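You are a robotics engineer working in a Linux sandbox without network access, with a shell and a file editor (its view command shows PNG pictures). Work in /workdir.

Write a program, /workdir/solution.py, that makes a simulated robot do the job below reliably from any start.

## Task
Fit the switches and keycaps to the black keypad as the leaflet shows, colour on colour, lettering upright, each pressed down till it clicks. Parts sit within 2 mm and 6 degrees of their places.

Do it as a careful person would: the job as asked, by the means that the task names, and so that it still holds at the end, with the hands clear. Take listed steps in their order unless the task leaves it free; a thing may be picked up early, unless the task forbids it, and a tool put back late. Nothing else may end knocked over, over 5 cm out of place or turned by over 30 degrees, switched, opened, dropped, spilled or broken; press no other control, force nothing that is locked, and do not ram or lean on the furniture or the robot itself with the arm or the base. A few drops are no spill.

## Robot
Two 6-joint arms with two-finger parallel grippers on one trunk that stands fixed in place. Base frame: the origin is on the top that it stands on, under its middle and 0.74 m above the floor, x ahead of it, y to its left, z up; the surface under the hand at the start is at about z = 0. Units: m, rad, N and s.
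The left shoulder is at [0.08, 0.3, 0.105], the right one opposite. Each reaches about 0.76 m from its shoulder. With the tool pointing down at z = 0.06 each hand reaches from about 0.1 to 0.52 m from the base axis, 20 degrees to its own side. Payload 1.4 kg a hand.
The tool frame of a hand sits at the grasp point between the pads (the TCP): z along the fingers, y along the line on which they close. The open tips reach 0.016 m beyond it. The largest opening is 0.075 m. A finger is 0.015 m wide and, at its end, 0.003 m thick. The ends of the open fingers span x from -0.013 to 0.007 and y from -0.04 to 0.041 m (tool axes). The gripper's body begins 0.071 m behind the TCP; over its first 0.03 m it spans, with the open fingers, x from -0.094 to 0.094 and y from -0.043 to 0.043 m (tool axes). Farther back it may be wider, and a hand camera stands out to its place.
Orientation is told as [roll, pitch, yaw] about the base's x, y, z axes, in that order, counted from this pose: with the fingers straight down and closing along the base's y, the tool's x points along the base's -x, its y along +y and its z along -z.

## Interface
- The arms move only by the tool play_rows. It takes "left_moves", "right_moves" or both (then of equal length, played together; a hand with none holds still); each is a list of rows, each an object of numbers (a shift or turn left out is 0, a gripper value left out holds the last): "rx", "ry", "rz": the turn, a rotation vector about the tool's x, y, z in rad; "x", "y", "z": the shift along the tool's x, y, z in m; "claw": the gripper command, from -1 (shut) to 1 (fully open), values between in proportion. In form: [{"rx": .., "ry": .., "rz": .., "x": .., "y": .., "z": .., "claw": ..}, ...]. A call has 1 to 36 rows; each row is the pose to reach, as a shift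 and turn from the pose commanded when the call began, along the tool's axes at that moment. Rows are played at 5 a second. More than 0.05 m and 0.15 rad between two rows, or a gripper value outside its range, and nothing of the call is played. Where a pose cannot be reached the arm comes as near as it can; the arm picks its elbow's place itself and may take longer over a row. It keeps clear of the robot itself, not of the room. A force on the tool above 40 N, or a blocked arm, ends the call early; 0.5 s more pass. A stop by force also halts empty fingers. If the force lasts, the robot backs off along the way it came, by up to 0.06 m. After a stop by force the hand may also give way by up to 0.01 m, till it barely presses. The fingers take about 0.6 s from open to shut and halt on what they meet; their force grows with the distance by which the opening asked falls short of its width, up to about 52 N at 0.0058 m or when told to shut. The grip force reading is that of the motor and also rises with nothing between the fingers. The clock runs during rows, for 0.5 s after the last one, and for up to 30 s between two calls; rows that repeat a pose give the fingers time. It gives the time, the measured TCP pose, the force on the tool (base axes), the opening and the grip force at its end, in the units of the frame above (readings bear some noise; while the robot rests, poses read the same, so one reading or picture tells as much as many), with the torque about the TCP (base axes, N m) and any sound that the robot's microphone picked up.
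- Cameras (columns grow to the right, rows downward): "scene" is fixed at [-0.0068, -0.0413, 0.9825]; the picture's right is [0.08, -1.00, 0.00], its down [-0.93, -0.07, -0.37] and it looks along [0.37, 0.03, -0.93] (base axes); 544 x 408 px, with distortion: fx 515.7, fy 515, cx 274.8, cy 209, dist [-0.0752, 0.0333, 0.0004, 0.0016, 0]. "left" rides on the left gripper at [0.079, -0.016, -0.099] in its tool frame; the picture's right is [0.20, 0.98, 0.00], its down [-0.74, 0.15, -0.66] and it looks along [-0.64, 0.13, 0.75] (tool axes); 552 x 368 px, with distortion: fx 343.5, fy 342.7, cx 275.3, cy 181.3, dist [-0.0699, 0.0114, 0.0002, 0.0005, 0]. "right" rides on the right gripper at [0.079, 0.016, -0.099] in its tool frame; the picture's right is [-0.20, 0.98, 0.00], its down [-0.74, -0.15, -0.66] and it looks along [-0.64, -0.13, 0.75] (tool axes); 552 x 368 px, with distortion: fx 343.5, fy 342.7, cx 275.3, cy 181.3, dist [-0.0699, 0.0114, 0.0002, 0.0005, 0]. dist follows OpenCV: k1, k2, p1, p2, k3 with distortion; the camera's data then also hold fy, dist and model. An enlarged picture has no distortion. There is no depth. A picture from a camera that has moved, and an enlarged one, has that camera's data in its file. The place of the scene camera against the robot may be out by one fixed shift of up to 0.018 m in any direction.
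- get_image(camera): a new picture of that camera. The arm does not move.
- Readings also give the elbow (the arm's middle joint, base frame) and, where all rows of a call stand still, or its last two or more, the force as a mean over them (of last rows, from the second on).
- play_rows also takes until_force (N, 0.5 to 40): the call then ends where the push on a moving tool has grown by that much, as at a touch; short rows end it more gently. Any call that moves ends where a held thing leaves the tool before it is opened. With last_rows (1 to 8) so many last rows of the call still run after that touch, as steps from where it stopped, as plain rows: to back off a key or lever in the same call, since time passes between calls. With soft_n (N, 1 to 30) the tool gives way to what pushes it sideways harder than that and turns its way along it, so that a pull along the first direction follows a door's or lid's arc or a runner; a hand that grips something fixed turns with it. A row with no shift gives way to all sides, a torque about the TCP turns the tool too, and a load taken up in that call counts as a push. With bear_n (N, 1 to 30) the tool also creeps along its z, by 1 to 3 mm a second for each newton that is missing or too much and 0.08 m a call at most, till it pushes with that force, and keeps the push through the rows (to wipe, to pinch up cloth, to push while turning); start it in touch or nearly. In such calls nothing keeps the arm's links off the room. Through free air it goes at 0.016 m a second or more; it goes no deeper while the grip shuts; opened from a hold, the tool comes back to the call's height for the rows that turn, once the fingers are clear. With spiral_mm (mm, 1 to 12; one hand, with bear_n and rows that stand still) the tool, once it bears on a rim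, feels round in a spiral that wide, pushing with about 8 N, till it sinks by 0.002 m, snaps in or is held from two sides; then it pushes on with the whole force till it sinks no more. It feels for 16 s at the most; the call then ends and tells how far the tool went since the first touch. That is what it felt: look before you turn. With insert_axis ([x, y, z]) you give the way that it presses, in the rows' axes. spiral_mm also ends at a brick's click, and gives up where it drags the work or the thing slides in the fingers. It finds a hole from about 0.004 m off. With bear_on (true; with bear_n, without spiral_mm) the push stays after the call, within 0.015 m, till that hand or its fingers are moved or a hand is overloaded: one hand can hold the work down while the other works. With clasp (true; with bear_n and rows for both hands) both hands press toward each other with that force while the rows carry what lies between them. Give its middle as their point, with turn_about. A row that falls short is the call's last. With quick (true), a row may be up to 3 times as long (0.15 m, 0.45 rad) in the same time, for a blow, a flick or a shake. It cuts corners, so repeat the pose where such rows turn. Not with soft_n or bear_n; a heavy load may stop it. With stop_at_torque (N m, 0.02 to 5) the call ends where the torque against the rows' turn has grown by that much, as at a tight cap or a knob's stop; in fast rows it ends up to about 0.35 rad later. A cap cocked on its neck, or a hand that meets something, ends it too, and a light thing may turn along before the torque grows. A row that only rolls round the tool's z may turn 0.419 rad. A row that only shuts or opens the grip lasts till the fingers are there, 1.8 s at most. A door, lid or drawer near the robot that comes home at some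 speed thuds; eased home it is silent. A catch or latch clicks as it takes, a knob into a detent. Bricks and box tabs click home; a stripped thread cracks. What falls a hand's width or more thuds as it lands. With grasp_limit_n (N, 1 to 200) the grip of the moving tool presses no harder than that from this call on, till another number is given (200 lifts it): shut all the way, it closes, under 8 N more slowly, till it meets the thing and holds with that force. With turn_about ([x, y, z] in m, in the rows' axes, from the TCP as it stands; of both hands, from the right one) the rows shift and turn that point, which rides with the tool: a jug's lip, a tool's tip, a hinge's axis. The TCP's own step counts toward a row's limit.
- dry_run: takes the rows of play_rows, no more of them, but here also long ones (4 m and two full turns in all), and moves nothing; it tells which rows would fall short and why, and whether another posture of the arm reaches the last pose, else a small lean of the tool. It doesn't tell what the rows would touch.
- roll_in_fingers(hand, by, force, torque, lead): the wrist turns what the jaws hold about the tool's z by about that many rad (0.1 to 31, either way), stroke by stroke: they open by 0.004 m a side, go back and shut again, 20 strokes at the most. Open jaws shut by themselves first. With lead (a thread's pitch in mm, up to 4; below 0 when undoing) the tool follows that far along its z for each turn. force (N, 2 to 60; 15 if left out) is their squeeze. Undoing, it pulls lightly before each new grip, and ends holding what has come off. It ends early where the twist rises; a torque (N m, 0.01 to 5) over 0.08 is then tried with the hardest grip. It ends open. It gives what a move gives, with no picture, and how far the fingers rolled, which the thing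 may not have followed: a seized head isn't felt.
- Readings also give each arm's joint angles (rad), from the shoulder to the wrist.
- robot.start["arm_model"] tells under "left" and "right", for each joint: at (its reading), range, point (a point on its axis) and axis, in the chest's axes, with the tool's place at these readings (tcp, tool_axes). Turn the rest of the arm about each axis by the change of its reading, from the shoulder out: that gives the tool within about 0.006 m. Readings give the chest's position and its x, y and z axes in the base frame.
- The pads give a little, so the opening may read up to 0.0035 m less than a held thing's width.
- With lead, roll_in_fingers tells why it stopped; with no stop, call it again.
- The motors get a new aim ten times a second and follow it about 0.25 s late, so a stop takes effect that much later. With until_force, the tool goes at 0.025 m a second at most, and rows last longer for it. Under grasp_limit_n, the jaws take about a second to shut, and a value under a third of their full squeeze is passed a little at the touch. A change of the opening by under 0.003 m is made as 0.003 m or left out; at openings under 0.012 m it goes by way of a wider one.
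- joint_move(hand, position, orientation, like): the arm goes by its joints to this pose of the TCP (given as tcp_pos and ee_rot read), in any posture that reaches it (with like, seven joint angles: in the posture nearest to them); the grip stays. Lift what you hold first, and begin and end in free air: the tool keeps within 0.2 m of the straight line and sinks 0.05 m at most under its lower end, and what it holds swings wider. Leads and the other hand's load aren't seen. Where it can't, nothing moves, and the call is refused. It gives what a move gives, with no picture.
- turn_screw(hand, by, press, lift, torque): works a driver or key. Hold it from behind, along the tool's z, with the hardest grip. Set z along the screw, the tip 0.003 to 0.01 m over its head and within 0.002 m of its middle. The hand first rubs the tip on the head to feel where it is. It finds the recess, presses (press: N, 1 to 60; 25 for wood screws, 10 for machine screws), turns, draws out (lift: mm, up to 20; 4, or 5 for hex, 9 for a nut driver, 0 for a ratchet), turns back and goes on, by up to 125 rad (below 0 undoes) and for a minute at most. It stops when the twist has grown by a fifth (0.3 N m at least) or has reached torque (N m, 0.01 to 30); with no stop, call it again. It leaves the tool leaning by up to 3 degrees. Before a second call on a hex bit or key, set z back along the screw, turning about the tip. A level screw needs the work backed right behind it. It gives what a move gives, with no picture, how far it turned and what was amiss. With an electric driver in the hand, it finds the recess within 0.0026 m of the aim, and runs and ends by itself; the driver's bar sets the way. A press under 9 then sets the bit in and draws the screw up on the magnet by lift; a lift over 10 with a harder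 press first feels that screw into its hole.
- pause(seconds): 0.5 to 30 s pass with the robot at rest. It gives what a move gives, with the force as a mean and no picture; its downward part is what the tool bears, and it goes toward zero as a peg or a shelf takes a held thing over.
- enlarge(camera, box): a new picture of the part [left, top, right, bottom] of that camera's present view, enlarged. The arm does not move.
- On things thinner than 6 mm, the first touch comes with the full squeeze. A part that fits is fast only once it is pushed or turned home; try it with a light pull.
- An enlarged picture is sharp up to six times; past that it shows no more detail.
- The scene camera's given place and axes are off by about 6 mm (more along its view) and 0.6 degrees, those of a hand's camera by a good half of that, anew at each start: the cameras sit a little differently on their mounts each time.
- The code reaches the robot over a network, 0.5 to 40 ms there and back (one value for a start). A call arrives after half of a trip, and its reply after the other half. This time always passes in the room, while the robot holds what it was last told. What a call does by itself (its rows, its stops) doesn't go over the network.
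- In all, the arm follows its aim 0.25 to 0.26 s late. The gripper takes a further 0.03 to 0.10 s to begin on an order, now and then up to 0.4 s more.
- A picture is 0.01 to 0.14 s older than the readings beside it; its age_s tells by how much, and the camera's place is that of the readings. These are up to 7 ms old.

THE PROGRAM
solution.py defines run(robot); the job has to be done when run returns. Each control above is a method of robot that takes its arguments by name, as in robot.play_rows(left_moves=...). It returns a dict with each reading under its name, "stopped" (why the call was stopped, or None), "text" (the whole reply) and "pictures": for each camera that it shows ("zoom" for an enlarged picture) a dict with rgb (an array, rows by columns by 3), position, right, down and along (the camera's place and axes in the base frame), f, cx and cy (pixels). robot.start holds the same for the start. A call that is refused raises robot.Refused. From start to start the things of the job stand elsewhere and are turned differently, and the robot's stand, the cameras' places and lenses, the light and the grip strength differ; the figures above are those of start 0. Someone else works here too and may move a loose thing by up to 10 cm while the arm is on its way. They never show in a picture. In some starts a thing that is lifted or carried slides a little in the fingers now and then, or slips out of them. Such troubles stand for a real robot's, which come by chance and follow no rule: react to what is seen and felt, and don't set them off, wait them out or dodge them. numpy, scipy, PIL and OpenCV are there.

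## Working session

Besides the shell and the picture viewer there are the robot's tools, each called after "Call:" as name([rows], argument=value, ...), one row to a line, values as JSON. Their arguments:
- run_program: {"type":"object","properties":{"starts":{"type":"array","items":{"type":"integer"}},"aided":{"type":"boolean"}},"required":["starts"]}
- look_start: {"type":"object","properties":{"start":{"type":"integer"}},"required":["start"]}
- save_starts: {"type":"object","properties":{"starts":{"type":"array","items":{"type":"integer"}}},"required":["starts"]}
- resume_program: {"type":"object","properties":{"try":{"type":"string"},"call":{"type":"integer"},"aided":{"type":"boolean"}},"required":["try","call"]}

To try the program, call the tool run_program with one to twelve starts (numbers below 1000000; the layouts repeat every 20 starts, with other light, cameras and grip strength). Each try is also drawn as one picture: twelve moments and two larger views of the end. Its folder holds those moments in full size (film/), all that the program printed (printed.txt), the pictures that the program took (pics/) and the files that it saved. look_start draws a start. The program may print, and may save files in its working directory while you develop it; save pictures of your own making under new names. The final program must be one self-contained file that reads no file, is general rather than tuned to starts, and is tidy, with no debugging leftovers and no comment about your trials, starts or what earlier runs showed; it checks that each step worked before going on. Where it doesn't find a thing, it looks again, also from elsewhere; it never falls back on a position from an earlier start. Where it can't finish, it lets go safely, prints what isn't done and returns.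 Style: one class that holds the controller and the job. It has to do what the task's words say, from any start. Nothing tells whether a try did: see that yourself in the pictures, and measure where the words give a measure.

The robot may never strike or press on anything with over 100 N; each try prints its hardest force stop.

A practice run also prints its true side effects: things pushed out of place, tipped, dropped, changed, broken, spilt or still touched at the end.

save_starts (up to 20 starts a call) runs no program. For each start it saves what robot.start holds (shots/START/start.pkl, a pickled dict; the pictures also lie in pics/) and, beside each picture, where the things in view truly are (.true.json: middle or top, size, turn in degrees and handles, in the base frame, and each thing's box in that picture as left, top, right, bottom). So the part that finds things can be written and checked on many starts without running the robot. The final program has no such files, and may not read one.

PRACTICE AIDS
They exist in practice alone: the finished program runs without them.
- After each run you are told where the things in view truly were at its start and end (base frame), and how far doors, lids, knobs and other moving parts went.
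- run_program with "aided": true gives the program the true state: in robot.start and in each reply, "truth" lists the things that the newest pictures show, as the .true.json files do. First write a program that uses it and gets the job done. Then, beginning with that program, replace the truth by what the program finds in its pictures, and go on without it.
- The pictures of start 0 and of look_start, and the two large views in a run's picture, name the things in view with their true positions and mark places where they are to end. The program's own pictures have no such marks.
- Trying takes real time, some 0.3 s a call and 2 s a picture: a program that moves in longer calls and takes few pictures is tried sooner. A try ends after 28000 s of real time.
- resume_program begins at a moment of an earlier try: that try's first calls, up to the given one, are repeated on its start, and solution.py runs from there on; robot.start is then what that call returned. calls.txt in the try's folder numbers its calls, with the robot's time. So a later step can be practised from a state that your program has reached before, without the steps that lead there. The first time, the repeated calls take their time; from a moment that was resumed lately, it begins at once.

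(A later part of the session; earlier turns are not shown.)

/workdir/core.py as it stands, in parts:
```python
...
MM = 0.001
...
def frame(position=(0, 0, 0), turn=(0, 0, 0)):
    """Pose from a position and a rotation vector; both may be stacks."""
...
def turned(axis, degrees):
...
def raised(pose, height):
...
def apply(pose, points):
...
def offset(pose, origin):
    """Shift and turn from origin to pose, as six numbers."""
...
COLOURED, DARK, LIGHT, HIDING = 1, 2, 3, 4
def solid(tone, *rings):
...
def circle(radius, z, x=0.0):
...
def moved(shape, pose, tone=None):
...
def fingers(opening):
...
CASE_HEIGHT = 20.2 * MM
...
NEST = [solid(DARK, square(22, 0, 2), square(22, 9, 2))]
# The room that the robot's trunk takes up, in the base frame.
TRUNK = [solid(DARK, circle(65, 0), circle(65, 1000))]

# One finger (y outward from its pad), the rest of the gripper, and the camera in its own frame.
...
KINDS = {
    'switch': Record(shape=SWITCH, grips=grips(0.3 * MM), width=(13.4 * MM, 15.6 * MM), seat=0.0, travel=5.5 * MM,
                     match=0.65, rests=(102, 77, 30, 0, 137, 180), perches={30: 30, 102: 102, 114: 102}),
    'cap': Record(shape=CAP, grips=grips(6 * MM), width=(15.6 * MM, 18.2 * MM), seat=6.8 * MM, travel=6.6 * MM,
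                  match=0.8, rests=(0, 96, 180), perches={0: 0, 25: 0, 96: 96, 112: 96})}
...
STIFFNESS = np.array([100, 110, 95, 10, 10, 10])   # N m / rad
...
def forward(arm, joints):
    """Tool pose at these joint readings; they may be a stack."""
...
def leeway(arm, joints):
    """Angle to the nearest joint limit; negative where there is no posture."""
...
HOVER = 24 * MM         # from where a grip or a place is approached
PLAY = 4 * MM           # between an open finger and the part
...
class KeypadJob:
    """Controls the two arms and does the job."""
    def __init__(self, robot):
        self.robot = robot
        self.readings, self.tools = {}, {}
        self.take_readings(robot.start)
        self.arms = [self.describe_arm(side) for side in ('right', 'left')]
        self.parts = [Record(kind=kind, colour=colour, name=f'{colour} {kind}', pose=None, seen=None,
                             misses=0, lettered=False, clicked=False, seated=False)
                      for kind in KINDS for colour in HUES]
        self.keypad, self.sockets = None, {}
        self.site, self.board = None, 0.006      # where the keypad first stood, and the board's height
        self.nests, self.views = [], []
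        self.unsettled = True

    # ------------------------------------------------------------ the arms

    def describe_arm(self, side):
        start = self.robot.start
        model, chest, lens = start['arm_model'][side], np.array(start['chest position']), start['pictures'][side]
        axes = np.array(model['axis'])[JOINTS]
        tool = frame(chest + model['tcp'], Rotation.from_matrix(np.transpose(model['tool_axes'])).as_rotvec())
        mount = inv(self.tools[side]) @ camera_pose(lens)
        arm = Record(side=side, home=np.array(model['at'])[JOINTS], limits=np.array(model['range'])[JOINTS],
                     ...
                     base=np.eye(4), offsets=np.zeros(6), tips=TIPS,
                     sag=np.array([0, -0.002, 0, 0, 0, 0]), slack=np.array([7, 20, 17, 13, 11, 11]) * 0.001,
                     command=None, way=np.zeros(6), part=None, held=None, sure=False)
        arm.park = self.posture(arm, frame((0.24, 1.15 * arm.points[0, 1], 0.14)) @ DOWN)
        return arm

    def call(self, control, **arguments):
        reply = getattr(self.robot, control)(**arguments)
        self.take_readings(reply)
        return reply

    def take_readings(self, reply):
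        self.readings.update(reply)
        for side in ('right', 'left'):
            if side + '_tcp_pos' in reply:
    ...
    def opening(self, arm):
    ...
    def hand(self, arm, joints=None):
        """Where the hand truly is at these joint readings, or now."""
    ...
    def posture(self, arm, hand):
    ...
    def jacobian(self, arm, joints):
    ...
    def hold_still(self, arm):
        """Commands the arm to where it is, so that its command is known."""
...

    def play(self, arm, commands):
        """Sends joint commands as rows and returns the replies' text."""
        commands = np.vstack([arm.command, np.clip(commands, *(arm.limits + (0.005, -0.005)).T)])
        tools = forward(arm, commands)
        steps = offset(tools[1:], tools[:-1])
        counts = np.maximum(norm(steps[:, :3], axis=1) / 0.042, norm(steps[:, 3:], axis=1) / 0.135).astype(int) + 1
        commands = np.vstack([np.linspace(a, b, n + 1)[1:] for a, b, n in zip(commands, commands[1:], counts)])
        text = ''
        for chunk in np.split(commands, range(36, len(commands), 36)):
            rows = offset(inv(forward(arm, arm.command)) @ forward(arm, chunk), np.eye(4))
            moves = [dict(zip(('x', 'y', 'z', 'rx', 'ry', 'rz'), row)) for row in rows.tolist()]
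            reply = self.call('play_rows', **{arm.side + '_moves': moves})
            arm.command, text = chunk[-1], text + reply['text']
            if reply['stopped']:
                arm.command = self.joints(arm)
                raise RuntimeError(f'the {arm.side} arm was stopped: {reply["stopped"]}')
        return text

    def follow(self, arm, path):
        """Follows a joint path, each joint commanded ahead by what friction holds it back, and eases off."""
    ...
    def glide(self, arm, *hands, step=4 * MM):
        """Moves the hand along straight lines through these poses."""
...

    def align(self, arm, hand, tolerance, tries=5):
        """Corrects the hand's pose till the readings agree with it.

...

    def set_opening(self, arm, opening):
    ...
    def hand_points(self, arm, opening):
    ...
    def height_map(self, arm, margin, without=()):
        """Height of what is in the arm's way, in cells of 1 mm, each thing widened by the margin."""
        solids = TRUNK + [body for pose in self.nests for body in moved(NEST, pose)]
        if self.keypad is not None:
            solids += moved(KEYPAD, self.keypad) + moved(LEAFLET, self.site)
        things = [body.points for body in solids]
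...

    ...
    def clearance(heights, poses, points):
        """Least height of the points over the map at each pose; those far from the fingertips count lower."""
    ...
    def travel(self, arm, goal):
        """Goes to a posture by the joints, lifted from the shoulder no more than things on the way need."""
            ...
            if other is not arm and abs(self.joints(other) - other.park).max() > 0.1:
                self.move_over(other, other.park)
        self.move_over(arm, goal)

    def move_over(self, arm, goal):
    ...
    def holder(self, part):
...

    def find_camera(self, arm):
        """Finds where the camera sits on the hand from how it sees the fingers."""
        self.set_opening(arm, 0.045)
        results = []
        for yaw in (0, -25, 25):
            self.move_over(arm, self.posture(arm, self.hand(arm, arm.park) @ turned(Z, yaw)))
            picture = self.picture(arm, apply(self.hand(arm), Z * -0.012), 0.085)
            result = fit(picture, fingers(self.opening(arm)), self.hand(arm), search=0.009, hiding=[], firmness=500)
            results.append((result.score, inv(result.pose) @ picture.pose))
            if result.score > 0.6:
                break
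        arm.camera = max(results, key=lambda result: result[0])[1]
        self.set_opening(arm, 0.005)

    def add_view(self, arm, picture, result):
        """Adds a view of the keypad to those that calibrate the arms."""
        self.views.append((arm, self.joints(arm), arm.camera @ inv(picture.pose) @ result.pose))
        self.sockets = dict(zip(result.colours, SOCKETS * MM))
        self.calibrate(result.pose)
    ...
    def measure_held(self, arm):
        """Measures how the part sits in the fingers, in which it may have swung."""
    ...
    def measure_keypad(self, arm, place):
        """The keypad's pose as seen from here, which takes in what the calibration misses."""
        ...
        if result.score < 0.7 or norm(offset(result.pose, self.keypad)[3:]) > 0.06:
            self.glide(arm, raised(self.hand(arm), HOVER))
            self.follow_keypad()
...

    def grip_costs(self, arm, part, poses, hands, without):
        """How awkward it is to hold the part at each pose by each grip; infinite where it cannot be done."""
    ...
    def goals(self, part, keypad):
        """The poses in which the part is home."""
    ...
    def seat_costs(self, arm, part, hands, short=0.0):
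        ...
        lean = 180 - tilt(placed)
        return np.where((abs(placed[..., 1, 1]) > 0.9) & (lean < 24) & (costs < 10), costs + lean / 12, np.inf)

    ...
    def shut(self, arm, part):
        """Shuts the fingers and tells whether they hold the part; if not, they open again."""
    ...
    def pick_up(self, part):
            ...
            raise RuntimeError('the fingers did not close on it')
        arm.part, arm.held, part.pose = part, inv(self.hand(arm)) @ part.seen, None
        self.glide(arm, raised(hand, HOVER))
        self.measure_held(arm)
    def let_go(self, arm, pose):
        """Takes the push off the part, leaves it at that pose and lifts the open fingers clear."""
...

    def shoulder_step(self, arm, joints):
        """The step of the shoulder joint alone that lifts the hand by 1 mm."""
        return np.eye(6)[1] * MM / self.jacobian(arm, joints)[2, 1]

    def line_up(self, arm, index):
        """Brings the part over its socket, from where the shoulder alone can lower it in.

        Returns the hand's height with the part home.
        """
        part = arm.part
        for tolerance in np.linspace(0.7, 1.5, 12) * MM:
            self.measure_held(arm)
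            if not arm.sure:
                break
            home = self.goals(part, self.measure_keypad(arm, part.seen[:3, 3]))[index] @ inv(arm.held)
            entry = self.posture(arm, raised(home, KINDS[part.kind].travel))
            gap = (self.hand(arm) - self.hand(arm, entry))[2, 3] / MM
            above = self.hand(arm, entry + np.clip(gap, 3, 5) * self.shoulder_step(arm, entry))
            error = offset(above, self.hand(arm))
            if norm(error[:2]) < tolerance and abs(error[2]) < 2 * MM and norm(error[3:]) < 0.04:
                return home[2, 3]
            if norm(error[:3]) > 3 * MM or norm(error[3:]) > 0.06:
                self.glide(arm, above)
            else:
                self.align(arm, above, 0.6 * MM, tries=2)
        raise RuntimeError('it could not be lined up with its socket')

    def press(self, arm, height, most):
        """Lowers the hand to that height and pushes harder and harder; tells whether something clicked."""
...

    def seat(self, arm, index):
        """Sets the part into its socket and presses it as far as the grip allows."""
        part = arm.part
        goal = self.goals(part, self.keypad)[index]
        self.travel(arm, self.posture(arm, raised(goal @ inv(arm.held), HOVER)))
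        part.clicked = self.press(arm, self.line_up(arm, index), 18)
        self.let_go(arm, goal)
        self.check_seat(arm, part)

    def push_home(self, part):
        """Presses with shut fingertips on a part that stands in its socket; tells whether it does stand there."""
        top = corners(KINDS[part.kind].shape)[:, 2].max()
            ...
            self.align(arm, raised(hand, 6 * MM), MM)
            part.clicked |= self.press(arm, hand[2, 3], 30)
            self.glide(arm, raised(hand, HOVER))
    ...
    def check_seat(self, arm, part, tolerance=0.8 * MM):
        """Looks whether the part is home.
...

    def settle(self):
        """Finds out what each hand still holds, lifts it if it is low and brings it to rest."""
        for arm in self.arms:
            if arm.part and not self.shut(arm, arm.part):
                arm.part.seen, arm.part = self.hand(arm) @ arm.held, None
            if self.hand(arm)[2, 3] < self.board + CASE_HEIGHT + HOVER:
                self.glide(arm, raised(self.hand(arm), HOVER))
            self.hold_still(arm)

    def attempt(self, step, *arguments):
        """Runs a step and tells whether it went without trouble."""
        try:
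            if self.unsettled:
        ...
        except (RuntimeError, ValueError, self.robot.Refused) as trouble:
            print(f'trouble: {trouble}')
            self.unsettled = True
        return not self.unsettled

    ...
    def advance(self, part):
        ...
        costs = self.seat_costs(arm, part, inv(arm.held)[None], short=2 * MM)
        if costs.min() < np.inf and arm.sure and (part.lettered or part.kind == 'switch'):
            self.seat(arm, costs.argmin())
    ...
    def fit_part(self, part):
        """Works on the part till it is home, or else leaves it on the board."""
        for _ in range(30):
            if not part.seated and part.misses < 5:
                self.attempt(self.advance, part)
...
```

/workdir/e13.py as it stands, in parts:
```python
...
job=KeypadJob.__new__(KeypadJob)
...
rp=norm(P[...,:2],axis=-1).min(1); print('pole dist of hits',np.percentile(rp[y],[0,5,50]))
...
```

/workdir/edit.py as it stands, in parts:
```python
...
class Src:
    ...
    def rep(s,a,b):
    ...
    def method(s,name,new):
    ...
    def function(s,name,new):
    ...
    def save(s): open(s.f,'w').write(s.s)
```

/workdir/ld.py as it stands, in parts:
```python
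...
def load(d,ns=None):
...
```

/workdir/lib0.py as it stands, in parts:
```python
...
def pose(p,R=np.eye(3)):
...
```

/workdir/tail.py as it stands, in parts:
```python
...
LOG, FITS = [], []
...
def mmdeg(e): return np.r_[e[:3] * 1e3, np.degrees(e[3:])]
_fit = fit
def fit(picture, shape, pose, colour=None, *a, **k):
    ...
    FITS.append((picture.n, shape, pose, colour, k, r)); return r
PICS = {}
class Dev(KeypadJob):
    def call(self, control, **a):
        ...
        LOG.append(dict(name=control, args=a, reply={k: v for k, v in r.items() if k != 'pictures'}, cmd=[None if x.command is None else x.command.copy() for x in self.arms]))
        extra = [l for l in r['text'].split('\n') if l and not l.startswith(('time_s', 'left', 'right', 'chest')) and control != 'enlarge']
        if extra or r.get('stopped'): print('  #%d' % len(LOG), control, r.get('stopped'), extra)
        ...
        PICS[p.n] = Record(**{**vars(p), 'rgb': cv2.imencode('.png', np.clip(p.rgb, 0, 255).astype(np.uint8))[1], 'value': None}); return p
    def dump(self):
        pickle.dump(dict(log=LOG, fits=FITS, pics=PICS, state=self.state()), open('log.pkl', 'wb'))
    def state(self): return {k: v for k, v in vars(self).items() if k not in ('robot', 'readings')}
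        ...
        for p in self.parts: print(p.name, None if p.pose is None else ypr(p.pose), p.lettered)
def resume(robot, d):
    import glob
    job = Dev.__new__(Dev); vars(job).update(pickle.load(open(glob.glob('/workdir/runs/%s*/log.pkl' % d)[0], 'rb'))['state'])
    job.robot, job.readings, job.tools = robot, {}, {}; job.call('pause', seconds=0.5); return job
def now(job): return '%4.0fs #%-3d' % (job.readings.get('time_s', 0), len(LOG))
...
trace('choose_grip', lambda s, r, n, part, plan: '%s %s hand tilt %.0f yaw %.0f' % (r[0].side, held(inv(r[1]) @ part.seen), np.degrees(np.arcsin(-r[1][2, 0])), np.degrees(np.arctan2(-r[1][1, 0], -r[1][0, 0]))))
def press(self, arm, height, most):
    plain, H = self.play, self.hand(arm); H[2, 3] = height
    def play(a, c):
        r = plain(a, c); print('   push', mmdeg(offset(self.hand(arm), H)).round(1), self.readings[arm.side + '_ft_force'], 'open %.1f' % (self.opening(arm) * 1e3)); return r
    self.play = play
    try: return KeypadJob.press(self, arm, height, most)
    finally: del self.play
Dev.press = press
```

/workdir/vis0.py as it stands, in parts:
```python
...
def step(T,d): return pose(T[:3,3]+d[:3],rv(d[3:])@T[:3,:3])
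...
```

```bash
cd /workdir && cat >> e13.py <<'E'
print('----')
far=rp>0.11
print('pole hits: rp of hits with d>0.17',np.percentile(rp[y&(d>0.17)],[50,90,99,100]), 'free min',np.percentile(rp[~y],[0,1,5]))
y,r,z,Q,H,P=y[far],r[far],z[far],Q[far],H[far],P[far]; D2=[x for x,f in zip(data,far) if f]
for h in (0.06,0.1,0.14,0.2,0.5):
    d=np.hypot(np.maximum(r-0.04,0),np.maximum(z-h,0)).min(1)+0.04
    print(h,'hit d pct',np.percentile(d[y],[50,90,99,100]).round(3),[(t,float(round((d[~y]<t).mean(),3)),int((d[y]>t).sum())) for t in (0.08,0.1,0.11,0.12,0.14)])
d=r.min(1); k=np.argsort(-(d*y))[:30]
for i in k: print(D2[i][0],Q[i],'d %.3f'%d[i],H[i,:3,3])
E
python3 e13.py | sed -n '/----/,$p'
```

```text
----
pole hits: rp of hits with d>0.17 [0.01 0.03 0.05 0.05] free min [0.   0.03 0.08]
0.06 hit d pct [0.08 0.1  0.12 0.14] [(0.08, 0.003, 499), (0.1, 0.039, 161), (0.11, 0.082, 71), (0.12, 0.129, 16), (0.14, 0.236, 0)]
0.1 hit d pct [0.06 0.09 0.12 0.13] [(0.08, 0.013, 228), (0.1, 0.087, 58), (0.11, 0.141, 24), (0.12, 0.196, 8), (0.14, 0.302, 0)]
0.14 hit d pct [0.05 0.09 0.12 0.13] [(0.08, 0.038, 157), (0.1, 0.134, 43), (0.11, 0.187, 22), (0.12, 0.244, 8), (0.14, 0.348, 0)]
0.2 hit d pct [0.05 0.09 0.12 0.13] [(0.08, 0.072, 148), (0.1, 0.171, 41), (0.11, 0.222, 20), (0.12, 0.28, 8), (0.14, 0.383, 0)]
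0.5 hit d pct [0.05 0.08 0.12 0.13] [(0.08, 0.087, 145), (0.1, 0.185, 39), (0.11, 0.235, 20), (0.12, 0.292, 8), (0.14, 0.395, 0)]
left [-1.88  0.34  2.12  1.4   1.21  0.39] d 0.129 [0.1  0.44 0.05]
left [0.73 0.43 2.15 1.39 1.12 0.33] d 0.128 [0.08 0.16 0.04]
right [-1.94  0.47  2.13  1.39  1.18  0.47] d 0.126 [ 0.1  -0.44  0.04]
left [-2.24  0.4   2.33  1.14  0.99  0.61] d 0.124 [0.09 0.46 0.01]
left [-1.65 -0.25  2.51  1.07  0.89 -1.9 ] d 0.122 [0.13 0.46 0.01]
right [0.92 0.12 2.22 1.29 1.28 0.44] d 0.121 [ 0.08 -0.16  0.04]
right [-2.46  0.48  2.23  1.28  1.08  0.31] d 0.121 [ 0.05 -0.44  0.02]
left [-1.91 -0.19  2.41  1.12  1.46  1.3 ] d 0.120 [0.07 0.45 0.02]
left [-2.    0.17  2.19  1.29  1.38  0.53] d 0.120 [0.06 0.44 0.03]
right [-1.84 -0.12  2.46  0.97  1.24  0.85] d 0.119 [ 0.11 -0.45  0.01]
left [ 1.25 -0.36  2.61  0.85  1.94 -1.59] d 0.119 [0.21 0.18 0.02]
right [-1.94 -0.19  2.66  0.82  0.72  1.29] d 0.119 [ 0.17 -0.48  0.05]
left [-1.81 -0.06  2.5   1.    1.12  0.97] d 0.118 [0.14 0.44 0.02]
left [-2.37  0.12  2.42  1.2   0.98  0.9 ] d 0.116 [0.08 0.46 0.04]
right [0.71 0.08 2.53 0.99 0.86 0.81] d 0.115 [ 0.05 -0.12  0.03]
left [-1.76  0.26  2.25  1.37  1.15  0.54] d 0.115 [0.14 0.41 0.05]
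left [-0.89 -0.26  2.66  0.79  2.47 -1.72] d 0.112 [0.03 0.53 0.07]
left [-0.56  0.1   2.35  1.28  2.02 -0.82] d 0.112 [0.09 0.44 0.05]
left [0.94 0.44 2.15 1.39 1.19 0.23] d 0.111 [0.06 0.17 0.04]
left [-1.52 -0.43  2.7   0.71  1.12  1.83] d 0.111 [0.19 0.48 0.02]
right [ 0.66 -0.14  2.34  1.26  1.44  1.1 ] d 0.109 [ 0.12 -0.18  0.04]
left [-1.72  0.1   2.46  1.19  0.9   0.69] d 0.109 [0.18 0.41 0.05]
left [ 0.87 -0.21  2.59  0.89  1.08  0.94] d 0.108 [0.05 0.13 0.02]
left [ 1.6  -0.46  2.47  1.09  1.78  1.4 ] d 0.108 [0.05 0.15 0.03]
right [0.56 0.03 2.37 1.17 1.2  0.59] d 0.107 [ 0.1  -0.17  0.03]
left [-1.28 -0.4   2.53  1.05  2.05  1.56] d 0.106 [0.06 0.45 0.01]
left [-0.92 -0.23  2.36  1.34  2.2   1.81] d 0.106 [0.08 0.44 0.05]
right [ 2.09 -0.31  2.48  1.08  1.65 -1.21] d 0.106 [ 0.04 -0.16  0.02]
left [-2.44 -0.03  2.71  0.69  0.72  1.43] d 0.105 [0.07 0.51 0.02]
right [-0.75  0.33  2.27  1.38  2.1  -0.32] d 0.104 [ 0.05 -0.44  0.06]
```

```bash
cd /workdir && cat >> e13.py <<'E'
print('=====')
rr=norm(H[:,:2,3]-np.array([x[3].points[0,:2] for x in D2]),axis=1)
for name,m in (('x>.2',H[:,0,3]>0.2),('r>.19',rr>0.19),('r>.21',rr>0.21)):
  print(name,m.sum(),y[m].sum())
  for h in (0.1,0.12,0.14,0.2):
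    d=(np.hypot(np.maximum(r-0.04,0),np.maximum(z-h,0)).min(1)+0.04)[m]
    print('  ',h,'hit d pct',np.percentile(d[y[m]],[50,90,100]).round(3),[(t,float(round((d[~y[m]]<t).mean(),3)),int((d[y[m]]>t).sum())) for t in (0.08,0.09,0.1,0.11,0.12)])
arm=D2[0][3]; arm=[x[3] for x in D2 if x[0]=='right'][0]
for q in ([0.91,-0.236,2.443,0.986,2.07,-0.34],[0.9,-0.27,2.47,0.97,2.1,-0.2],[0.95,-0.02,2.42,0.95,1.97,-1.14]):
    P=apply(job.hand(arm,np.array(q)),job.hand_points(arm,0.03)); rr=norm(P[:,:2]-arm.points[0,:2],axis=1); k=rr.argmin(); print(rr[k],P[k])
E
python3 e13.py | sed -n '/=====/,$p'
```

```text
=====
x>.2 2987 126
   0.1 hit d pct [0.06 0.08 0.12] [(0.08, 0.009, 15), (0.09, 0.022, 5), (0.1, 0.041, 4), (0.11, 0.07, 1), (0.12, 0.099, 0)]
   0.12 hit d pct [0.05 0.08 0.12] [(0.08, 0.012, 12), (0.09, 0.03, 5), (0.1, 0.055, 4), (0.11, 0.08, 1), (0.12, 0.115, 0)]
   0.14 hit d pct [0.05 0.08 0.12] [(0.08, 0.018, 12), (0.09, 0.038, 5), (0.1, 0.062, 4), (0.11, 0.09, 1), (0.12, 0.126, 0)]
   0.2 hit d pct [0.05 0.08 0.12] [(0.08, 0.031, 12), (0.09, 0.055, 5), (0.1, 0.081, 4), (0.11, 0.109, 1), (0.12, 0.152, 0)]
r>.19 3536 67
   0.1 hit d pct [0.06 0.1  0.12] [(0.08, 0.005, 16), (0.09, 0.012, 10), (0.1, 0.025, 7), (0.11, 0.043, 5), (0.12, 0.064, 0)]
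   0.12 hit d pct [0.06 0.1  0.12] [(0.08, 0.006, 15), (0.09, 0.015, 10), (0.1, 0.029, 7), (0.11, 0.048, 5), (0.12, 0.074, 0)]
   0.14 hit d pct [0.06 0.1  0.12] [(0.08, 0.008, 14), (0.09, 0.018, 10), (0.1, 0.034, 7), (0.11, 0.054, 5), (0.12, 0.083, 0)]
   0.2 hit d pct [0.06 0.1  0.12] [(0.08, 0.012, 14), (0.09, 0.027, 9), (0.1, 0.046, 6), (0.11, 0.068, 4), (0.12, 0.103, 0)]
r>.21 3043 19
   0.1 hit d pct [0.07 0.11 0.12] [(0.08, 0.002, 9), (0.09, 0.008, 6), (0.1, 0.016, 5), (0.11, 0.029, 4), (0.12, 0.046, 0)]
   0.12 hit d pct [0.07 0.11 0.12] [(0.08, 0.003, 9), (0.09, 0.01, 6), (0.1, 0.019, 5), (0.11, 0.032, 4), (0.12, 0.052, 0)]
   0.14 hit d pct [0.07 0.11 0.12] [(0.08, 0.004, 8), (0.09, 0.012, 6), (0.1, 0.021, 5), (0.11, 0.035, 4), (0.12, 0.059, 0)]
   0.2 hit d pct [0.06 0.11 0.12] [(0.08, 0.006, 8), (0.09, 0.015, 5), (0.1, 0.028, 4), (0.11, 0.044, 3), (0.12, 0.073, 0)]
0.05653056624231355 [ 0.12 -0.3   0.15]
0.04035405812817168 [ 0.1  -0.29  0.14]
0.14744567262609232 [ 0.18 -0.22  0.07]
```

```bash
cd /workdir && cp core.py core_v3.py && cat > ed3.py <<'E'
exec(open('edit.py').read()); S=Src()
S.rep('''# The room that the robot's trunk takes up, in the base frame.
TRUNK = [solid(DARK, circle(65, 0), circle(65, 1000))]
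''','''# The room that the robot's trunk and the foot of an arm take up.
TRUNK = [solid(DARK, circle(65, 0), circle(65, 1000))]
FOOT = [solid(DARK, circle(95, 0), circle(95, 190))]
''')
S.rep('''        solids = TRUNK + [body for pose in self.nests for body in moved(NEST, pose)]
''','''        solids = TRUNK + [body for pose in self.nests for body in moved(NEST, pose)]
        solids += [body for each in self.arms for body in moved(FOOT, frame(each.points[0] * (1, 1, 0)))]
''')
S.rep("frame((0.24, 1.15 * arm.points[0, 1], 0.14))","frame((0.26, 1.15 * arm.points[0, 1], 0.14))")
S.rep('''            if reply['stopped']:
                arm.command = self.joints(arm)
                raise RuntimeError(f'the {arm.side} arm was stopped: {reply["stopped"]}')
''','''            if reply['stopped'] or 'out of reach' in text:
                arm.command = self.joints(arm)
                raise RuntimeError(f'the {arm.side} arm was stopped: {reply["stopped"] or "out of reach"}')
''')
S.rep('''    def align(self, arm, hand, tolerance, tries=5):''','''    def shoulder_step(self, arm, joints):
        """The step of the shoulder joint alone that lifts the hand by 1 mm."""
        return np.eye(6)[1] * MM / self.jacobian(arm, joints)[2, 1]

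    def lift(self, arm, height=HOVER):
        """Raises the hand: straight up if it can, else from the shoulder."""
        joints, above = self.joints(arm), raised(self.hand(arm), height)
        if leeway(arm, self.posture(arm, above)) > 0:
            self.glide(arm, above)
        else:
            self.follow(arm, np.linspace(joints, joints + height / MM * self.shoulder_step(arm, joints), 8)[1:])

    def align(self, arm, hand, tolerance, tries=5):''')
S.rep('''    def shoulder_step(self, arm, joints):
        """The step of the shoulder joint alone that lifts the hand by 1 mm."""
        return np.eye(6)[1] * MM / self.jacobian(arm, joints)[2, 1]

    def line_up''','''    def line_up''')
S.s=S.s.replace("self.glide(arm, raised(self.hand(arm), HOVER))","self.lift(arm)").replace("self.glide(arm, raised(hand, HOVER))","self.lift(arm)")
S.method('find_camera','''
    def find_camera(self, arm):
        """Finds where the camera sits on the hand from how it sees the fingers."""
        self.set_opening(arm, 0.045)
        results = []
        for yaw in (0, -25, 25, -50, 50):
            self.move_over(arm, self.posture(arm, self.hand(arm, arm.park) @ turned(Z, yaw)))
            picture = self.picture(arm, apply(self.hand(arm), Z * -0.012), 0.085)
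            for depth in (0, -0.007, 0.007):
                guess = frame(depth * picture.pose[:3, 2]) @ self.hand(arm)
                result = fit(picture, fingers(self.opening(arm)), guess, search=0.01, hiding=[], firmness=500)
                results.append((result.score, inv(result.pose) @ picture.pose))
            score, camera = max(results, key=lambda result: result[0])
            if score > 0.8:
                break
        arm.camera = camera
        self.set_opening(arm, 0.005)
''')
S.save()
S=Src('tail.py')
S.rep("not l.startswith(('time_s', 'left', 'right', 'chest'))","not l.startswith(('time_s', 'left_', 'right_', 'chest', 'left joints', 'right joints'))")
S.rep("pics=PICS, state=self.state())","pics=PICS, state=self.state(), snaps=SNAPS)")
S.rep("PICS = {}\n","PICS, SNAPS = {}, {}\n")
S.rep("    def dump(self):","""    def attempt(self, step, *a):
        SNAPS[len(LOG)] = pickle.dumps({**self.state(), 'views': []}); print(now(self), '--', step.__name__, *[x.name for x in a])
        return super().attempt(step, *a)
    def dump(self):""")
S.function('resume','''
def resume(robot, d, n=None):
    import glob
    D = pickle.load(open(glob.glob('/workdir/runs/%s/log.pkl' % d)[0], 'rb'))
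    job = Dev.__new__(Dev); vars(job).update(D['state'] if n is None else pickle.loads(D['snaps'][n]))
    job.robot, job.readings, job.tools = robot, {}, {}; job.call('pause', seconds=0.5); return job
''') if False else None
S.rep('''def resume(robot, d):
    import glob
    job = Dev.__new__(Dev); vars(job).update(pickle.load(open(glob.glob('/workdir/runs/%s*/log.pkl' % d)[0], 'rb'))['state'])
''','''def resume(robot, d, n=None):
    D = pickle.load(open('/workdir/runs/%s/log.pkl' % d, 'rb'))
    job = Dev.__new__(Dev); vars(job).update(D['state'] if n is None else pickle.loads(D['snaps'][n]))
''')
S.save()
E
python3 ed3.py && grep -n "self.lift" core.py && cat > e13.py <<'E'
exec(open('ld.py').read())
D=load('026_start3',range(0,20))
for f in [f for f in D['fits'] if len(f[1])==6 and f[0]<20]:
    p=D['pics'][f[0]]
    for depth in (0,-0.007,0.007):
        r=_fit(p,f[1],frame(depth*p.pose[:3,2])@f[2],search=0.01,hiding=[],firmness=500); print(f[0],depth,'%.2f'%r.score,mmdeg(offset(inv(f[2])@r.pose,np.eye(4))))
D=load('026_start11',[]); print([(p.name,p.seated,p.pose is not None) for p in D['state']['parts']],len(D['log']))
E
python3 e13.py; tail -2 runs/026_start11/calls.txt; cut -c1-140 runs/026_start11/trace.txt | sed -n 262,271p
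```

```text
944:            self.lift(arm)
1048:        self.lift(arm)
1057:        self.lift(arm)
1141:            self.lift(arm)
1175:                self.lift(arm)
5 0 0.43 [ 1.41 -1.29 -2.73  0.04  0.04 -0.09]
5 -0.007 1.00 [ 4.83  0.67 -8.41  0.03  0.01 -0.06]
5 0.007 0.33 [-2.84 -3.63  5.18  0.04  0.03 -0.06]
7 0 0.41 [ 1.5  -1.24 -2.87  0.04  0.04 -0.08]
7 -0.007 0.97 [ 4.81  0.67 -8.36  0.03  0.01 -0.03]
7 0.007 0.34 [-0.44 -2.11 -0.29  0.03  0.03 -0.07]
9 0 0.44 [ 1.83 -1.05 -3.51  0.04  0.04 -0.09]
9 -0.007 0.99 [ 4.84  0.68 -8.41  0.03  0.01 -0.06]
9 0.007 0.32 [-2.5  -3.14  2.84  0.03  0.02 -0.07]
13 0 0.97 [-1.47  1.55 -3.69 -0.06  0.07 -0.09]
13 -0.007 0.97 [-1.47  1.55 -3.69 -0.06  0.07 -0.09]
13 0.007 0.97 [-1.47  1.55 -3.68 -0.06  0.07 -0.09]
[('red switch', True, True), ('yellow switch', True, True), ('green switch', True, True), ('blue switch', True, True), ('orange switch', True, True), ('red cap', True, True), ('yellow cap', True, True), ('green cap', True, True), ('blue cap', False, False), ('orange cap', False, True)] 579
578 1137.6 s joint_move
579 1138.4 s joint_move
   push [-2.1 -0.8 -1.2  0.6  0.9 -0.3] [0.1, 0.3, 9.2] open 17.4
  #509 play_rows None ['heard: snap']
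   push [-1.5 -0.5 -3.1  0.7  1.  -0.3] [1.5, -1.0, 16.6] open 17.7
1086s #513 note green cap [339.2 -16.6  33.1   0.3 -89.3] gap 0.0 F score 0.95 TRUE [0.345, -0.018, 0.039] yaw -90.0 tilt 0
1086s #514 measure_keypad [-1.1 -1.1 -0.4 -0.2  0.  -0.1] score 0.99
1086s #514 check_seat green cap seated True clicked True height 0.21
1086s #514 choose_grip left at [1.6 0.  5.8] lean -15 side -0.0 hand tilt 15 yaw -45
trouble: it is no longer where it was
trouble: the left arm is at the end of its reach
trouble: the left arm is at the end of its reach
```

```bash
cd /workdir && sed -i 's/for depth in (0, -0.007, 0.007):/for depth in (0, -0.007, 0.007, -0.014, 0.014):/' core.py && cat > e14.py <<'E'
def run(robot):
    import sys
    out, sys.stdout = sys.stdout, open('trace.txt', 'w', buffering=1)
    job = resume(robot, '026_start11')
    KINDS['cap'].travel = 3.2 * MM
    def seen(arm, part):
        job.measure_held(arm); kp = job.measure_keypad(arm, part.seen[:3, 3])
        return mmdeg(offset(inv(KeypadJob.goals(job, part, kp)[0]) @ part.seen, np.eye(4))).round(1)
    todo = [(0,0),(0,0.8),(0,-0.8),(0.8,0),(-0.8,0),(0,1.4),(0,-1.4),(1.4,0),(-1.4,0),(0,2),(0,-2),(2,0),(-2,0),(0,3),(0,-3),(1,1),(-1,-1),(1,-1),(-1,1),(0,1.1),(0,-1.1),(0,4.5)]
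    try:
        job.settle()
        for part in job.parts[8:]:
            while not job.holder(part): job.attempt(job.advance, part)
            arm = job.holder(part)
            job.travel(arm, job.posture(arm, raised(job.goals(part, job.keypad)[0] @ inv(arm.held), HOVER)))
            print(arm.side, 'hand in keypad', (inv(job.keypad) @ job.hand(arm))[:3, :3].round(2).tolist(), file=out)
            while todo:
                dx, dy = todo.pop(0)
                for tolerance in np.linspace(0.5, 1.2, 6) * MM:
                    job.measure_held(arm)
                    home = job.goals(part, job.measure_keypad(arm, part.seen[:3, 3]))[0] @ frame((dx * MM, dy * MM, 0)) @ inv(arm.held)
                    entry = job.posture(arm, raised(home, 3.2 * MM))
                    gap = (job.hand(arm) - job.hand(arm, entry))[2, 3] / MM
                    above = job.hand(arm, entry + np.clip(gap, 6, 8) * job.shoulder_step(arm, entry))
                    error = offset(above, job.hand(arm))
                    if norm(error[:2]) < tolerance and abs(error[2]) < 2 * MM and norm(error[3:]) < 0.04: break
                    if norm(error[:3]) > 3 * MM or norm(error[3:]) > 0.06: job.glide(arm, above)
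                    else: job.align(arm, above, 0.5 * MM, tries=2)
                start, gap = job.joints(arm), (job.hand(arm)[2, 3] - home[2, 3]) / MM
                step = job.shoulder_step(arm, start)
                a = seen(arm, part)
                kp = job.measure_keypad(arm, part.seen[:3, 3])
                pred = offset(inv(job.goals(part, kp)[0]) @ job.hand(arm, start - (gap - 3.2) * step) @ arm.held, np.eye(4))[:2] * 1e3
                path = start - np.outer(np.linspace(0, gap, int(abs(gap)) + 3)[1:], step)
                job.follow(arm, path)
                b = seen(arm, part)
                yielding = -job.jacobian(arm, path[-1])[2] / STIFFNESS
                command = path[-1] + arm.sag + np.sign(yielding) * arm.slack * (0, 1, 1, 0, 0, 0)
                text = job.play(arm, command + np.outer(np.array([1, 2, 3, 3, 3]), yielding))
                c = seen(arm, part)
                print((dx, dy), 'pred', pred.round(1), 'hover', a[:3], 'low', b[:3], 'push', c, 'F', job.readings[arm.side + '_ft_force'][2], 'snap' in text, file=out)
                if 'snap' in text:
                    part.clicked = True; job.let_go(arm, job.goals(part, job.keypad)[0]); job.check_seat(arm, part); break
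                job.play(arm, 2 * [job.joints(arm) + arm.sag])
                job.follow(arm, np.linspace(job.joints(arm), start, 8)[1:])
            if not todo: break
    except Exception as e: traceback.print_exc(file=out)
    finally: job.dump(); sys.stdout = out
E
cat core.py tail.py e14.py > solution.py
```

```text
(no output)
```

Call:
resume_program(try="026_start11", call=579)

```text
start 11: the program ran to its end; ended at 1853 s after 576 calls; force stops 0; side effects: pad blue cap is still touched; picture: runs/029_start11/film.png
truly, at the start (base frame, m): red key switch middle [0.464, 0.128, 0.013], turned -94.0 degrees; red keycap middle [0.441, -0.092, 0.012], turned -60.0 degrees; yellow key switch middle [0.389, 0.31, 0.013], turned -132.0 degrees; yellow keycap middle [0.406, -0.232, 0.012], turned 179.0 degrees; green key switch middle [0.42, -0.005, 0.013], turned -173.0 degrees; green keycap middle [0.475, 0.073, 0.012], turned -114.0 degrees; blue key switch middle [0.328, -0.213, 0.013], turned -32.0 degrees; blue keycap middle [0.48, 0.003, 0.012], turned 45.0 degrees; orange key switch middle [0.433, 0.027, 0.013], turned -45.0 degrees; orange keycap middle [0.35, -0.338, 0.012], turned 129.0 degrees; keypad case middle [0.345, -0.03, 0.022], turned -90.0 degrees; grey job board middle [0.355, -0.03, 0.008], turned -90.0 degrees; keypad leaflet middle [0.63, -0.03, 0.133], turned -90.0 degrees
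truly, at the end (base frame, m): red key switch middle [0.345, 0.022, 0.029], turned -90.0 degrees; yellow key switch middle [0.345, 0.002, 0.029], turned 90.0 degrees; yellow keycap middle [0.345, 0.002, 0.039], turned -90.0 degrees; green keycap middle [0.345, -0.018, 0.039], turned -90.0 degrees; blue key switch middle [0.345, -0.038, 0.029], turned -90.0 degrees; blue keycap middle [0.351, -0.039, 0.049], turned -89.0 degrees; orange key switch middle [0.345, -0.058, 0.029], turned 90.0 degrees; orange keycap middle [0.35, -0.338, 0.012], turned 129.0 degrees; keypad case middle [0.345, -0.03, 0.022], turned -90.0 degrees; grey job board middle [0.355, -0.03, 0.008], turned -90.0 degrees; keypad leaflet middle [0.63, -0.03, 0.133], turned -90.0 degrees
 low [ 0.2 -0.2  1.3] push [ 0.2 -0.2  0.9  0.2 -0.  -0.1] F 5.0 False
(0, 0.8) pred [0.3 0.8] hover [ 1.6  1.4 11.7] low [-1.3 -2.2  3.4] push [-1.  -2.2  3.1  0.1  0.6  0. ] F 4.8 False
(0, -0.8) pred [ 0.1 -1.5] hover [ 1.1 -0.9 10.7] low [ 0.3 -0.3  0.9] push [ 0.3 -0.2  0.9  0.1  0.   0.2] F 4.4 False
(0.8, 0) pred [ 1.4 -0.4] hover [2.2 0.  9.1] low [3.8 0.6 2.1] push [ 2.2 -0.   3.3  0.  -0.   0.8] F 6.1 False
(-0.8, 0) pred [-0.8  0.4] hover [ 0.3  0.8 10.5] low [0.1 0.1 0.9] push [ 0.2  0.2  0.8  0.2  0.6 -0.1] F 5.5 False
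(0, 1.4) pred [0.8 1.4] hover [ 2.   2.1 11.6] low [0.2 0.3 0.9] push [ 0.3  0.3  0.7  0.2  0.9 -0. ] F 4.9 False
(0, -1.4) pred [ 0.9 -1.2] hover [ 1.9 -0.7 10.7] low [ 0.4 -0.1  0.8] push [ 0.5 -0.1  0.7  0.3  0.4  0.4] F 4.6 False
(1.4, 0) pred [1.5 0.3] hover [ 3.5  0.2 11.3] low [ 2.2 -0.3  3.5] push [ 2.1 -0.3  3.4  0.   0.1  0.1] F 4.6 False
(-1.4, 0) pred [-1.2  1.2] hover [ 0.9  0.8 10.7] low [0.2 0.5 0.7] push [0.2 0.4 0.8 0.1 0.5 0.2] F 5.2 False
(0, 2) pred [0.6 1.9] hover [1.5 2.4 9.4] low [0.4 0.5 1.6] push [ 0.3  0.4  0.5  1.1  1.3 -0.6] F 5.7 False
(0, -2) pred [ 0.2 -2.2] hover [ 1.1 -1.7  9.5] low [ 0.7 -2.3  3.2] push [ 0.5 -2.3  3.1  0.2 -0.2  0.6] F 5.5 False
(2, 0) pred [ 2.6 -0.1] hover [3.4 0.4 8.8] low [ 3.7 -1.7  3.6] push [ 3.6 -1.7  3.3 -0.   0.5  0.3] F 6.7 False
(-2, 0) pred [-1.8 -0.8] hover [-0.6 -0.2 11.7] low [-1.2 -1.   2.9] push [-1.1 -1.   2.8  0.   0.3 -0.6] F 6.2 False
(0, 3) pred [0.1 3.4] hover [ 2.   3.3 10.2] low [0.1 4.  3.1] push [ 0.1  4.   3.   0.3 -0.2  0.5] F 4.6 False
(0, -3) pred [ 0.6 -3.1] hover [ 1.6 -2.5 10.1] low [ 0.8 -3.5  3.1] push [ 0.9 -3.5  2.9  0.4  0.5 -0.1] F 4.4 False
(1, 1) pred [1.3 1. ] hover [2.1 1.5 9. ] low [0.8 0.2 1.6] push [ 0.7  0.2  0.5 -0.6  0.5 -0.3] F 7.1 False
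(-1, -1) pred [-0.5 -1.4] hover [ 0.7 -0.7 11.8] low [ 0.8 -0.1  0.6] push [ 0.7 -0.1  0.6 -0.2 -0.2  0.6] F 5.1 False
(1, -1) pred [ 0.6 -0.9] hover [ 1.7 -0.2 11.4] low [ 1.  -0.2  0.7] push [ 1.  -0.2  0.5 -0.5 -0.4 -0.6] F 4.1 False
(-1, 1) pred [-0.6  0.3] hover [ 0.4  0.9 10.4] low [-1.6 -0.6  6.5] push [-1.6 -0.5  6.4  0.2 -0.3 -0.1] F 6.6 False
(0, 1.1) pred [0.5 0.4] hover [1.2 0.8 8.2] low [0.8 0.1 0.7] push [ 0.7  0.2  0.6 -0.8 -0.4 -0.2] F 3.4 False
(0, -1.1) pred [-0.4 -1.8] hover [ 0.5 -1.3  9.7] low [ 0.1 -2.   3.1] push [-0.  -1.9  3.  -0.7 -0.1  0.6] F 4.1 False
(0, 4.5) pred [-0.   5.5] hover [ 1.1  6.2 11.8] low [0.  5.5 2.9] push [ 0.   5.5  2.9  0.5 -0.1  0.2] F 6.9 False
```

```bash
cd /workdir && cat > ed3.py <<'E'
exec(open('edit.py').read()); S=Src()
S.rep("travel=6.6 * MM","travel=3.2 * MM")
S.rep('''        self.nests, self.views = [], []
        self.unsettled = True
''','''        self.nests, self.views = [], []
        self.current = None                      # the part that is being worked on
        self.aim, self.setbacks = None, []       # the posture last gone to, and those that led to trouble
        self.unsettled = True
''')
S.rep("command=None, way=np.zeros(6), part=None, held=None, sure=False)","command=None, way=np.zeros(6), part=None, held=None, sure=False, tries=0)")
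S.rep('''        self.take_readings(reply)
        return reply
''','''        self.take_readings(reply)
        sound = str(reply.get('heard'))
        if self.current:
            self.current.clicked = 'snap' in sound or 'click' in sound or self.current.clicked and 'pop' not in sound
        return reply
''')
S.method('play','''
    def play(self, arm, commands):
        """Sends joint commands as rows."""
        commands = np.vstack([arm.command, np.clip(commands, *(arm.limits + (0.005, -0.005)).T)])
        tools = forward(arm, commands)
        steps = offset(tools[1:], tools[:-1])
        counts = np.maximum(norm(steps[:, :3], axis=1) / 0.042, norm(steps[:, 3:], axis=1) / 0.135).astype(int) + 1
        commands = np.vstack([np.linspace(a, b, n + 1)[1:] for a, b, n in zip(commands, commands[1:], counts)])
        for chunk in np.split(commands, range(36, len(commands), 36)):
            rows = offset(inv(forward(arm, arm.command)) @ forward(arm, chunk), np.eye(4))
            moves = [dict(zip(('x', 'y', 'z', 'rx', 'ry', 'rz'), row)) for row in rows.tolist()]
            reply = self.call('play_rows', **{arm.side + '_moves': moves})
            arm.command = chunk[-1]
            if reply['stopped'] or 'out of reach' in reply['text']:
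                arm.command = self.joints(arm)
                raise RuntimeError(f'the {arm.side} arm was stopped: {reply["stopped"] or "out of reach"}')
''')
S.rep('''                self.move_over(other, other.park)
        self.move_over(arm, goal)''','''                self.move_over(other, other.park)
        self.aim = Record(arm=arm, joints=goal)
        self.move_over(arm, goal)''')
S.method('grip_costs','''
    def grip_costs(self, arm, part, poses, hands, without, width=None):
        """How awkward it is to hold the part at each pose by each grip; infinite where it cannot be done."""
        hands = poses[:, None] @ hands
        costs = np.full(hands.shape[:2], np.inf)
        index = np.argwhere((hands[..., 2, 2] < -0.6) & (abs(hands[..., 2, 1]) < 0.4))
        hands = hands[tuple(index.T)]
        low, high = self.posture(arm, raised(hands, [[0], [HOVER]]))
        room = np.minimum(leeway(arm, low), leeway(arm, high))
        index, hands, high, room = (array[room > 0.04] for array in (index, hands, high, room))
        points = self.hand_points(arm, (width or KINDS[part.kind].width[1]) + 2 * PLAY)
        near, far = (self.clearance(self.height_map(arm, margin, without), hands, points) for margin in (MM, 6 * MM))
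        failures = sum(abs(high - setback.joints).max(1) < 0.15 for setback in self.setbacks if setback.arm is arm)
        costs[tuple(index.T)] = (np.interp(room, (0.04, 0.2), (2, 0)) + 1.5 * (far < MM) + 1 + hands[:, 2, 2]
                                 + np.interp(near, (-6 * MM, MM, 1.5 * MM, 3 * MM), (200, 40, 1.5, 0), left=np.inf)
                                 + np.minimum(2 * failures, 8))
        return costs
''')
S.rep("(lean < 24) & (costs < 10)","(lean < 24) & (costs < 16)")
S.rep('''        self.views = []
        self.add_view(''','''        self.views = []
        self.add_view(''')
S.method('line_up','''
    def line_up(self, arm, index):
        """Brings the part over its socket, from where the shoulder alone can lower it in.

        Returns the hand's height with the part home.
        """
        part = arm.part
        for tolerance in np.linspace(0.7, 1.5, 12) * MM:
            self.measure_held(arm)
            if not arm.sure:
                break
            home = self.goals(part, self.measure_keypad(arm, part.seen[:3, 3]))[index] @ inv(arm.held)
            entry = self.posture(arm, raised(home, KINDS[part.kind].travel))
            height = np.clip((self.hand(arm) - home)[2, 3], 9 * MM, 11 * MM)
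            above = self.hand(arm, entry + (height - KINDS[part.kind].travel) / MM * self.shoulder_step(arm, entry))
            error = offset(above, self.hand(arm))
            if norm(error[:2]) < tolerance and abs(error[2]) < 2 * MM and norm(error[3:]) < 0.04:
                return home[2, 3]
            if norm(error[:3]) > 3 * MM or norm(error[3:]) > 0.06:
                self.glide(arm, above)
            else:
                self.align(arm, above, 0.6 * MM, tries=2)
        raise RuntimeError('it could not be lined up with its socket')
''')
S.method('press','''
    def press(self, arm, height, most):
        """Lowers the hand to that height and pushes harder and harder, till the part clicks."""
        start, gap = self.joints(arm), (self.hand(arm)[2, 3] - height) / MM
        path = start - np.outer(np.linspace(0, gap, int(abs(gap)) + 3)[1:], self.shoulder_step(arm, start))
        self.follow(arm, path)
        yielding = -self.jacobian(arm, path[-1])[2] / STIFFNESS
        command = path[-1] + arm.sag + np.sign(yielding) * arm.slack * (0, 1, 1, 0, 0, 0)
        for force in range(6, most + 1, 6):
            self.play(arm, command + np.outer(force + np.array([-4, -2, 0, 0]), yielding))
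            if self.current.clicked:
                return
            entered = self.has_entered(arm) if arm.part else self.hand(arm)[2, 3] - height < 4 * MM
            if not entered:
                raise RuntimeError('it caught on the rim of its socket')

    def has_entered(self, arm):
        """Looks whether the held part has gone into its socket."""
        part = arm.part
        self.measure_held(arm)
        x, y, z = (part.seen - self.goals(part, self.measure_keypad(arm, part.seen[:3, 3]))[0])[:3, 3]
        return np.hypot(x, y) < 2 * MM and z < 0.65 * KINDS[part.kind].travel
''')
S.method('seat','''
    def seat(self, arm, index):
        """Sets the part into its socket and presses it as far as the grip allows."""
        part = arm.part
        goal = self.goals(part, self.keypad)[index]
        arm.tries += 1
        self.travel(arm, self.posture(arm, raised(goal @ inv(arm.held), HOVER)))
        self.press(arm, self.line_up(arm, index), 18)
        self.let_go(arm, goal)
        self.check_seat(arm, part)
''')
S.rep("part.clicked |= self.press(arm, hand[2, 3], 30)","self.press(arm, hand[2, 3], 30)")
S.rep("arm.part, arm.held, part.pose = part, inv(self.hand(arm)) @ part.seen, None","arm.part, arm.held, arm.tries = part, inv(self.hand(arm)) @ part.seen, 0\n        part.pose, part.clicked = None, False")
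S.rep("if costs.min() < np.inf and arm.sure and (part.lettered","if costs.min() < np.inf and arm.sure and arm.tries < 4 and (part.lettered")
S.method('settle','''
    def settle(self):
        """Finds out what each hand still holds, lifts it if it is low and brings it to rest."""
        for arm in self.arms:
            if arm.part and arm.part.clicked:
                self.let_go(arm, arm.part.seen)
            if arm.part and not self.shut(arm, arm.part):
                arm.part.seen, arm.part = self.hand(arm) @ arm.held, None
            if self.hand(arm)[2, 3] < self.board + CASE_HEIGHT + HOVER:
                self.lift(arm)
            self.hold_still(arm)
''')
S.rep('''            print(f'trouble: {trouble}')
''','''            print(f'trouble: {trouble}')
            self.setbacks += [self.aim] * (self.aim is not None)
''')
S.rep('''        for _ in range(30):
            if not part.seated''','''        self.current, self.setbacks = part, []
        for _ in range(30):
            if not part.seated''')
S.save()
E
python3 ed3.py; python3 - <<'E'
exec(open('/workdir/ld.py').read())
D=load('026_start1',[]); print(set(repr(l['reply'].get('heard')) for l in D['log']))
E
```

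```text
{'None', "'snap'"}
```

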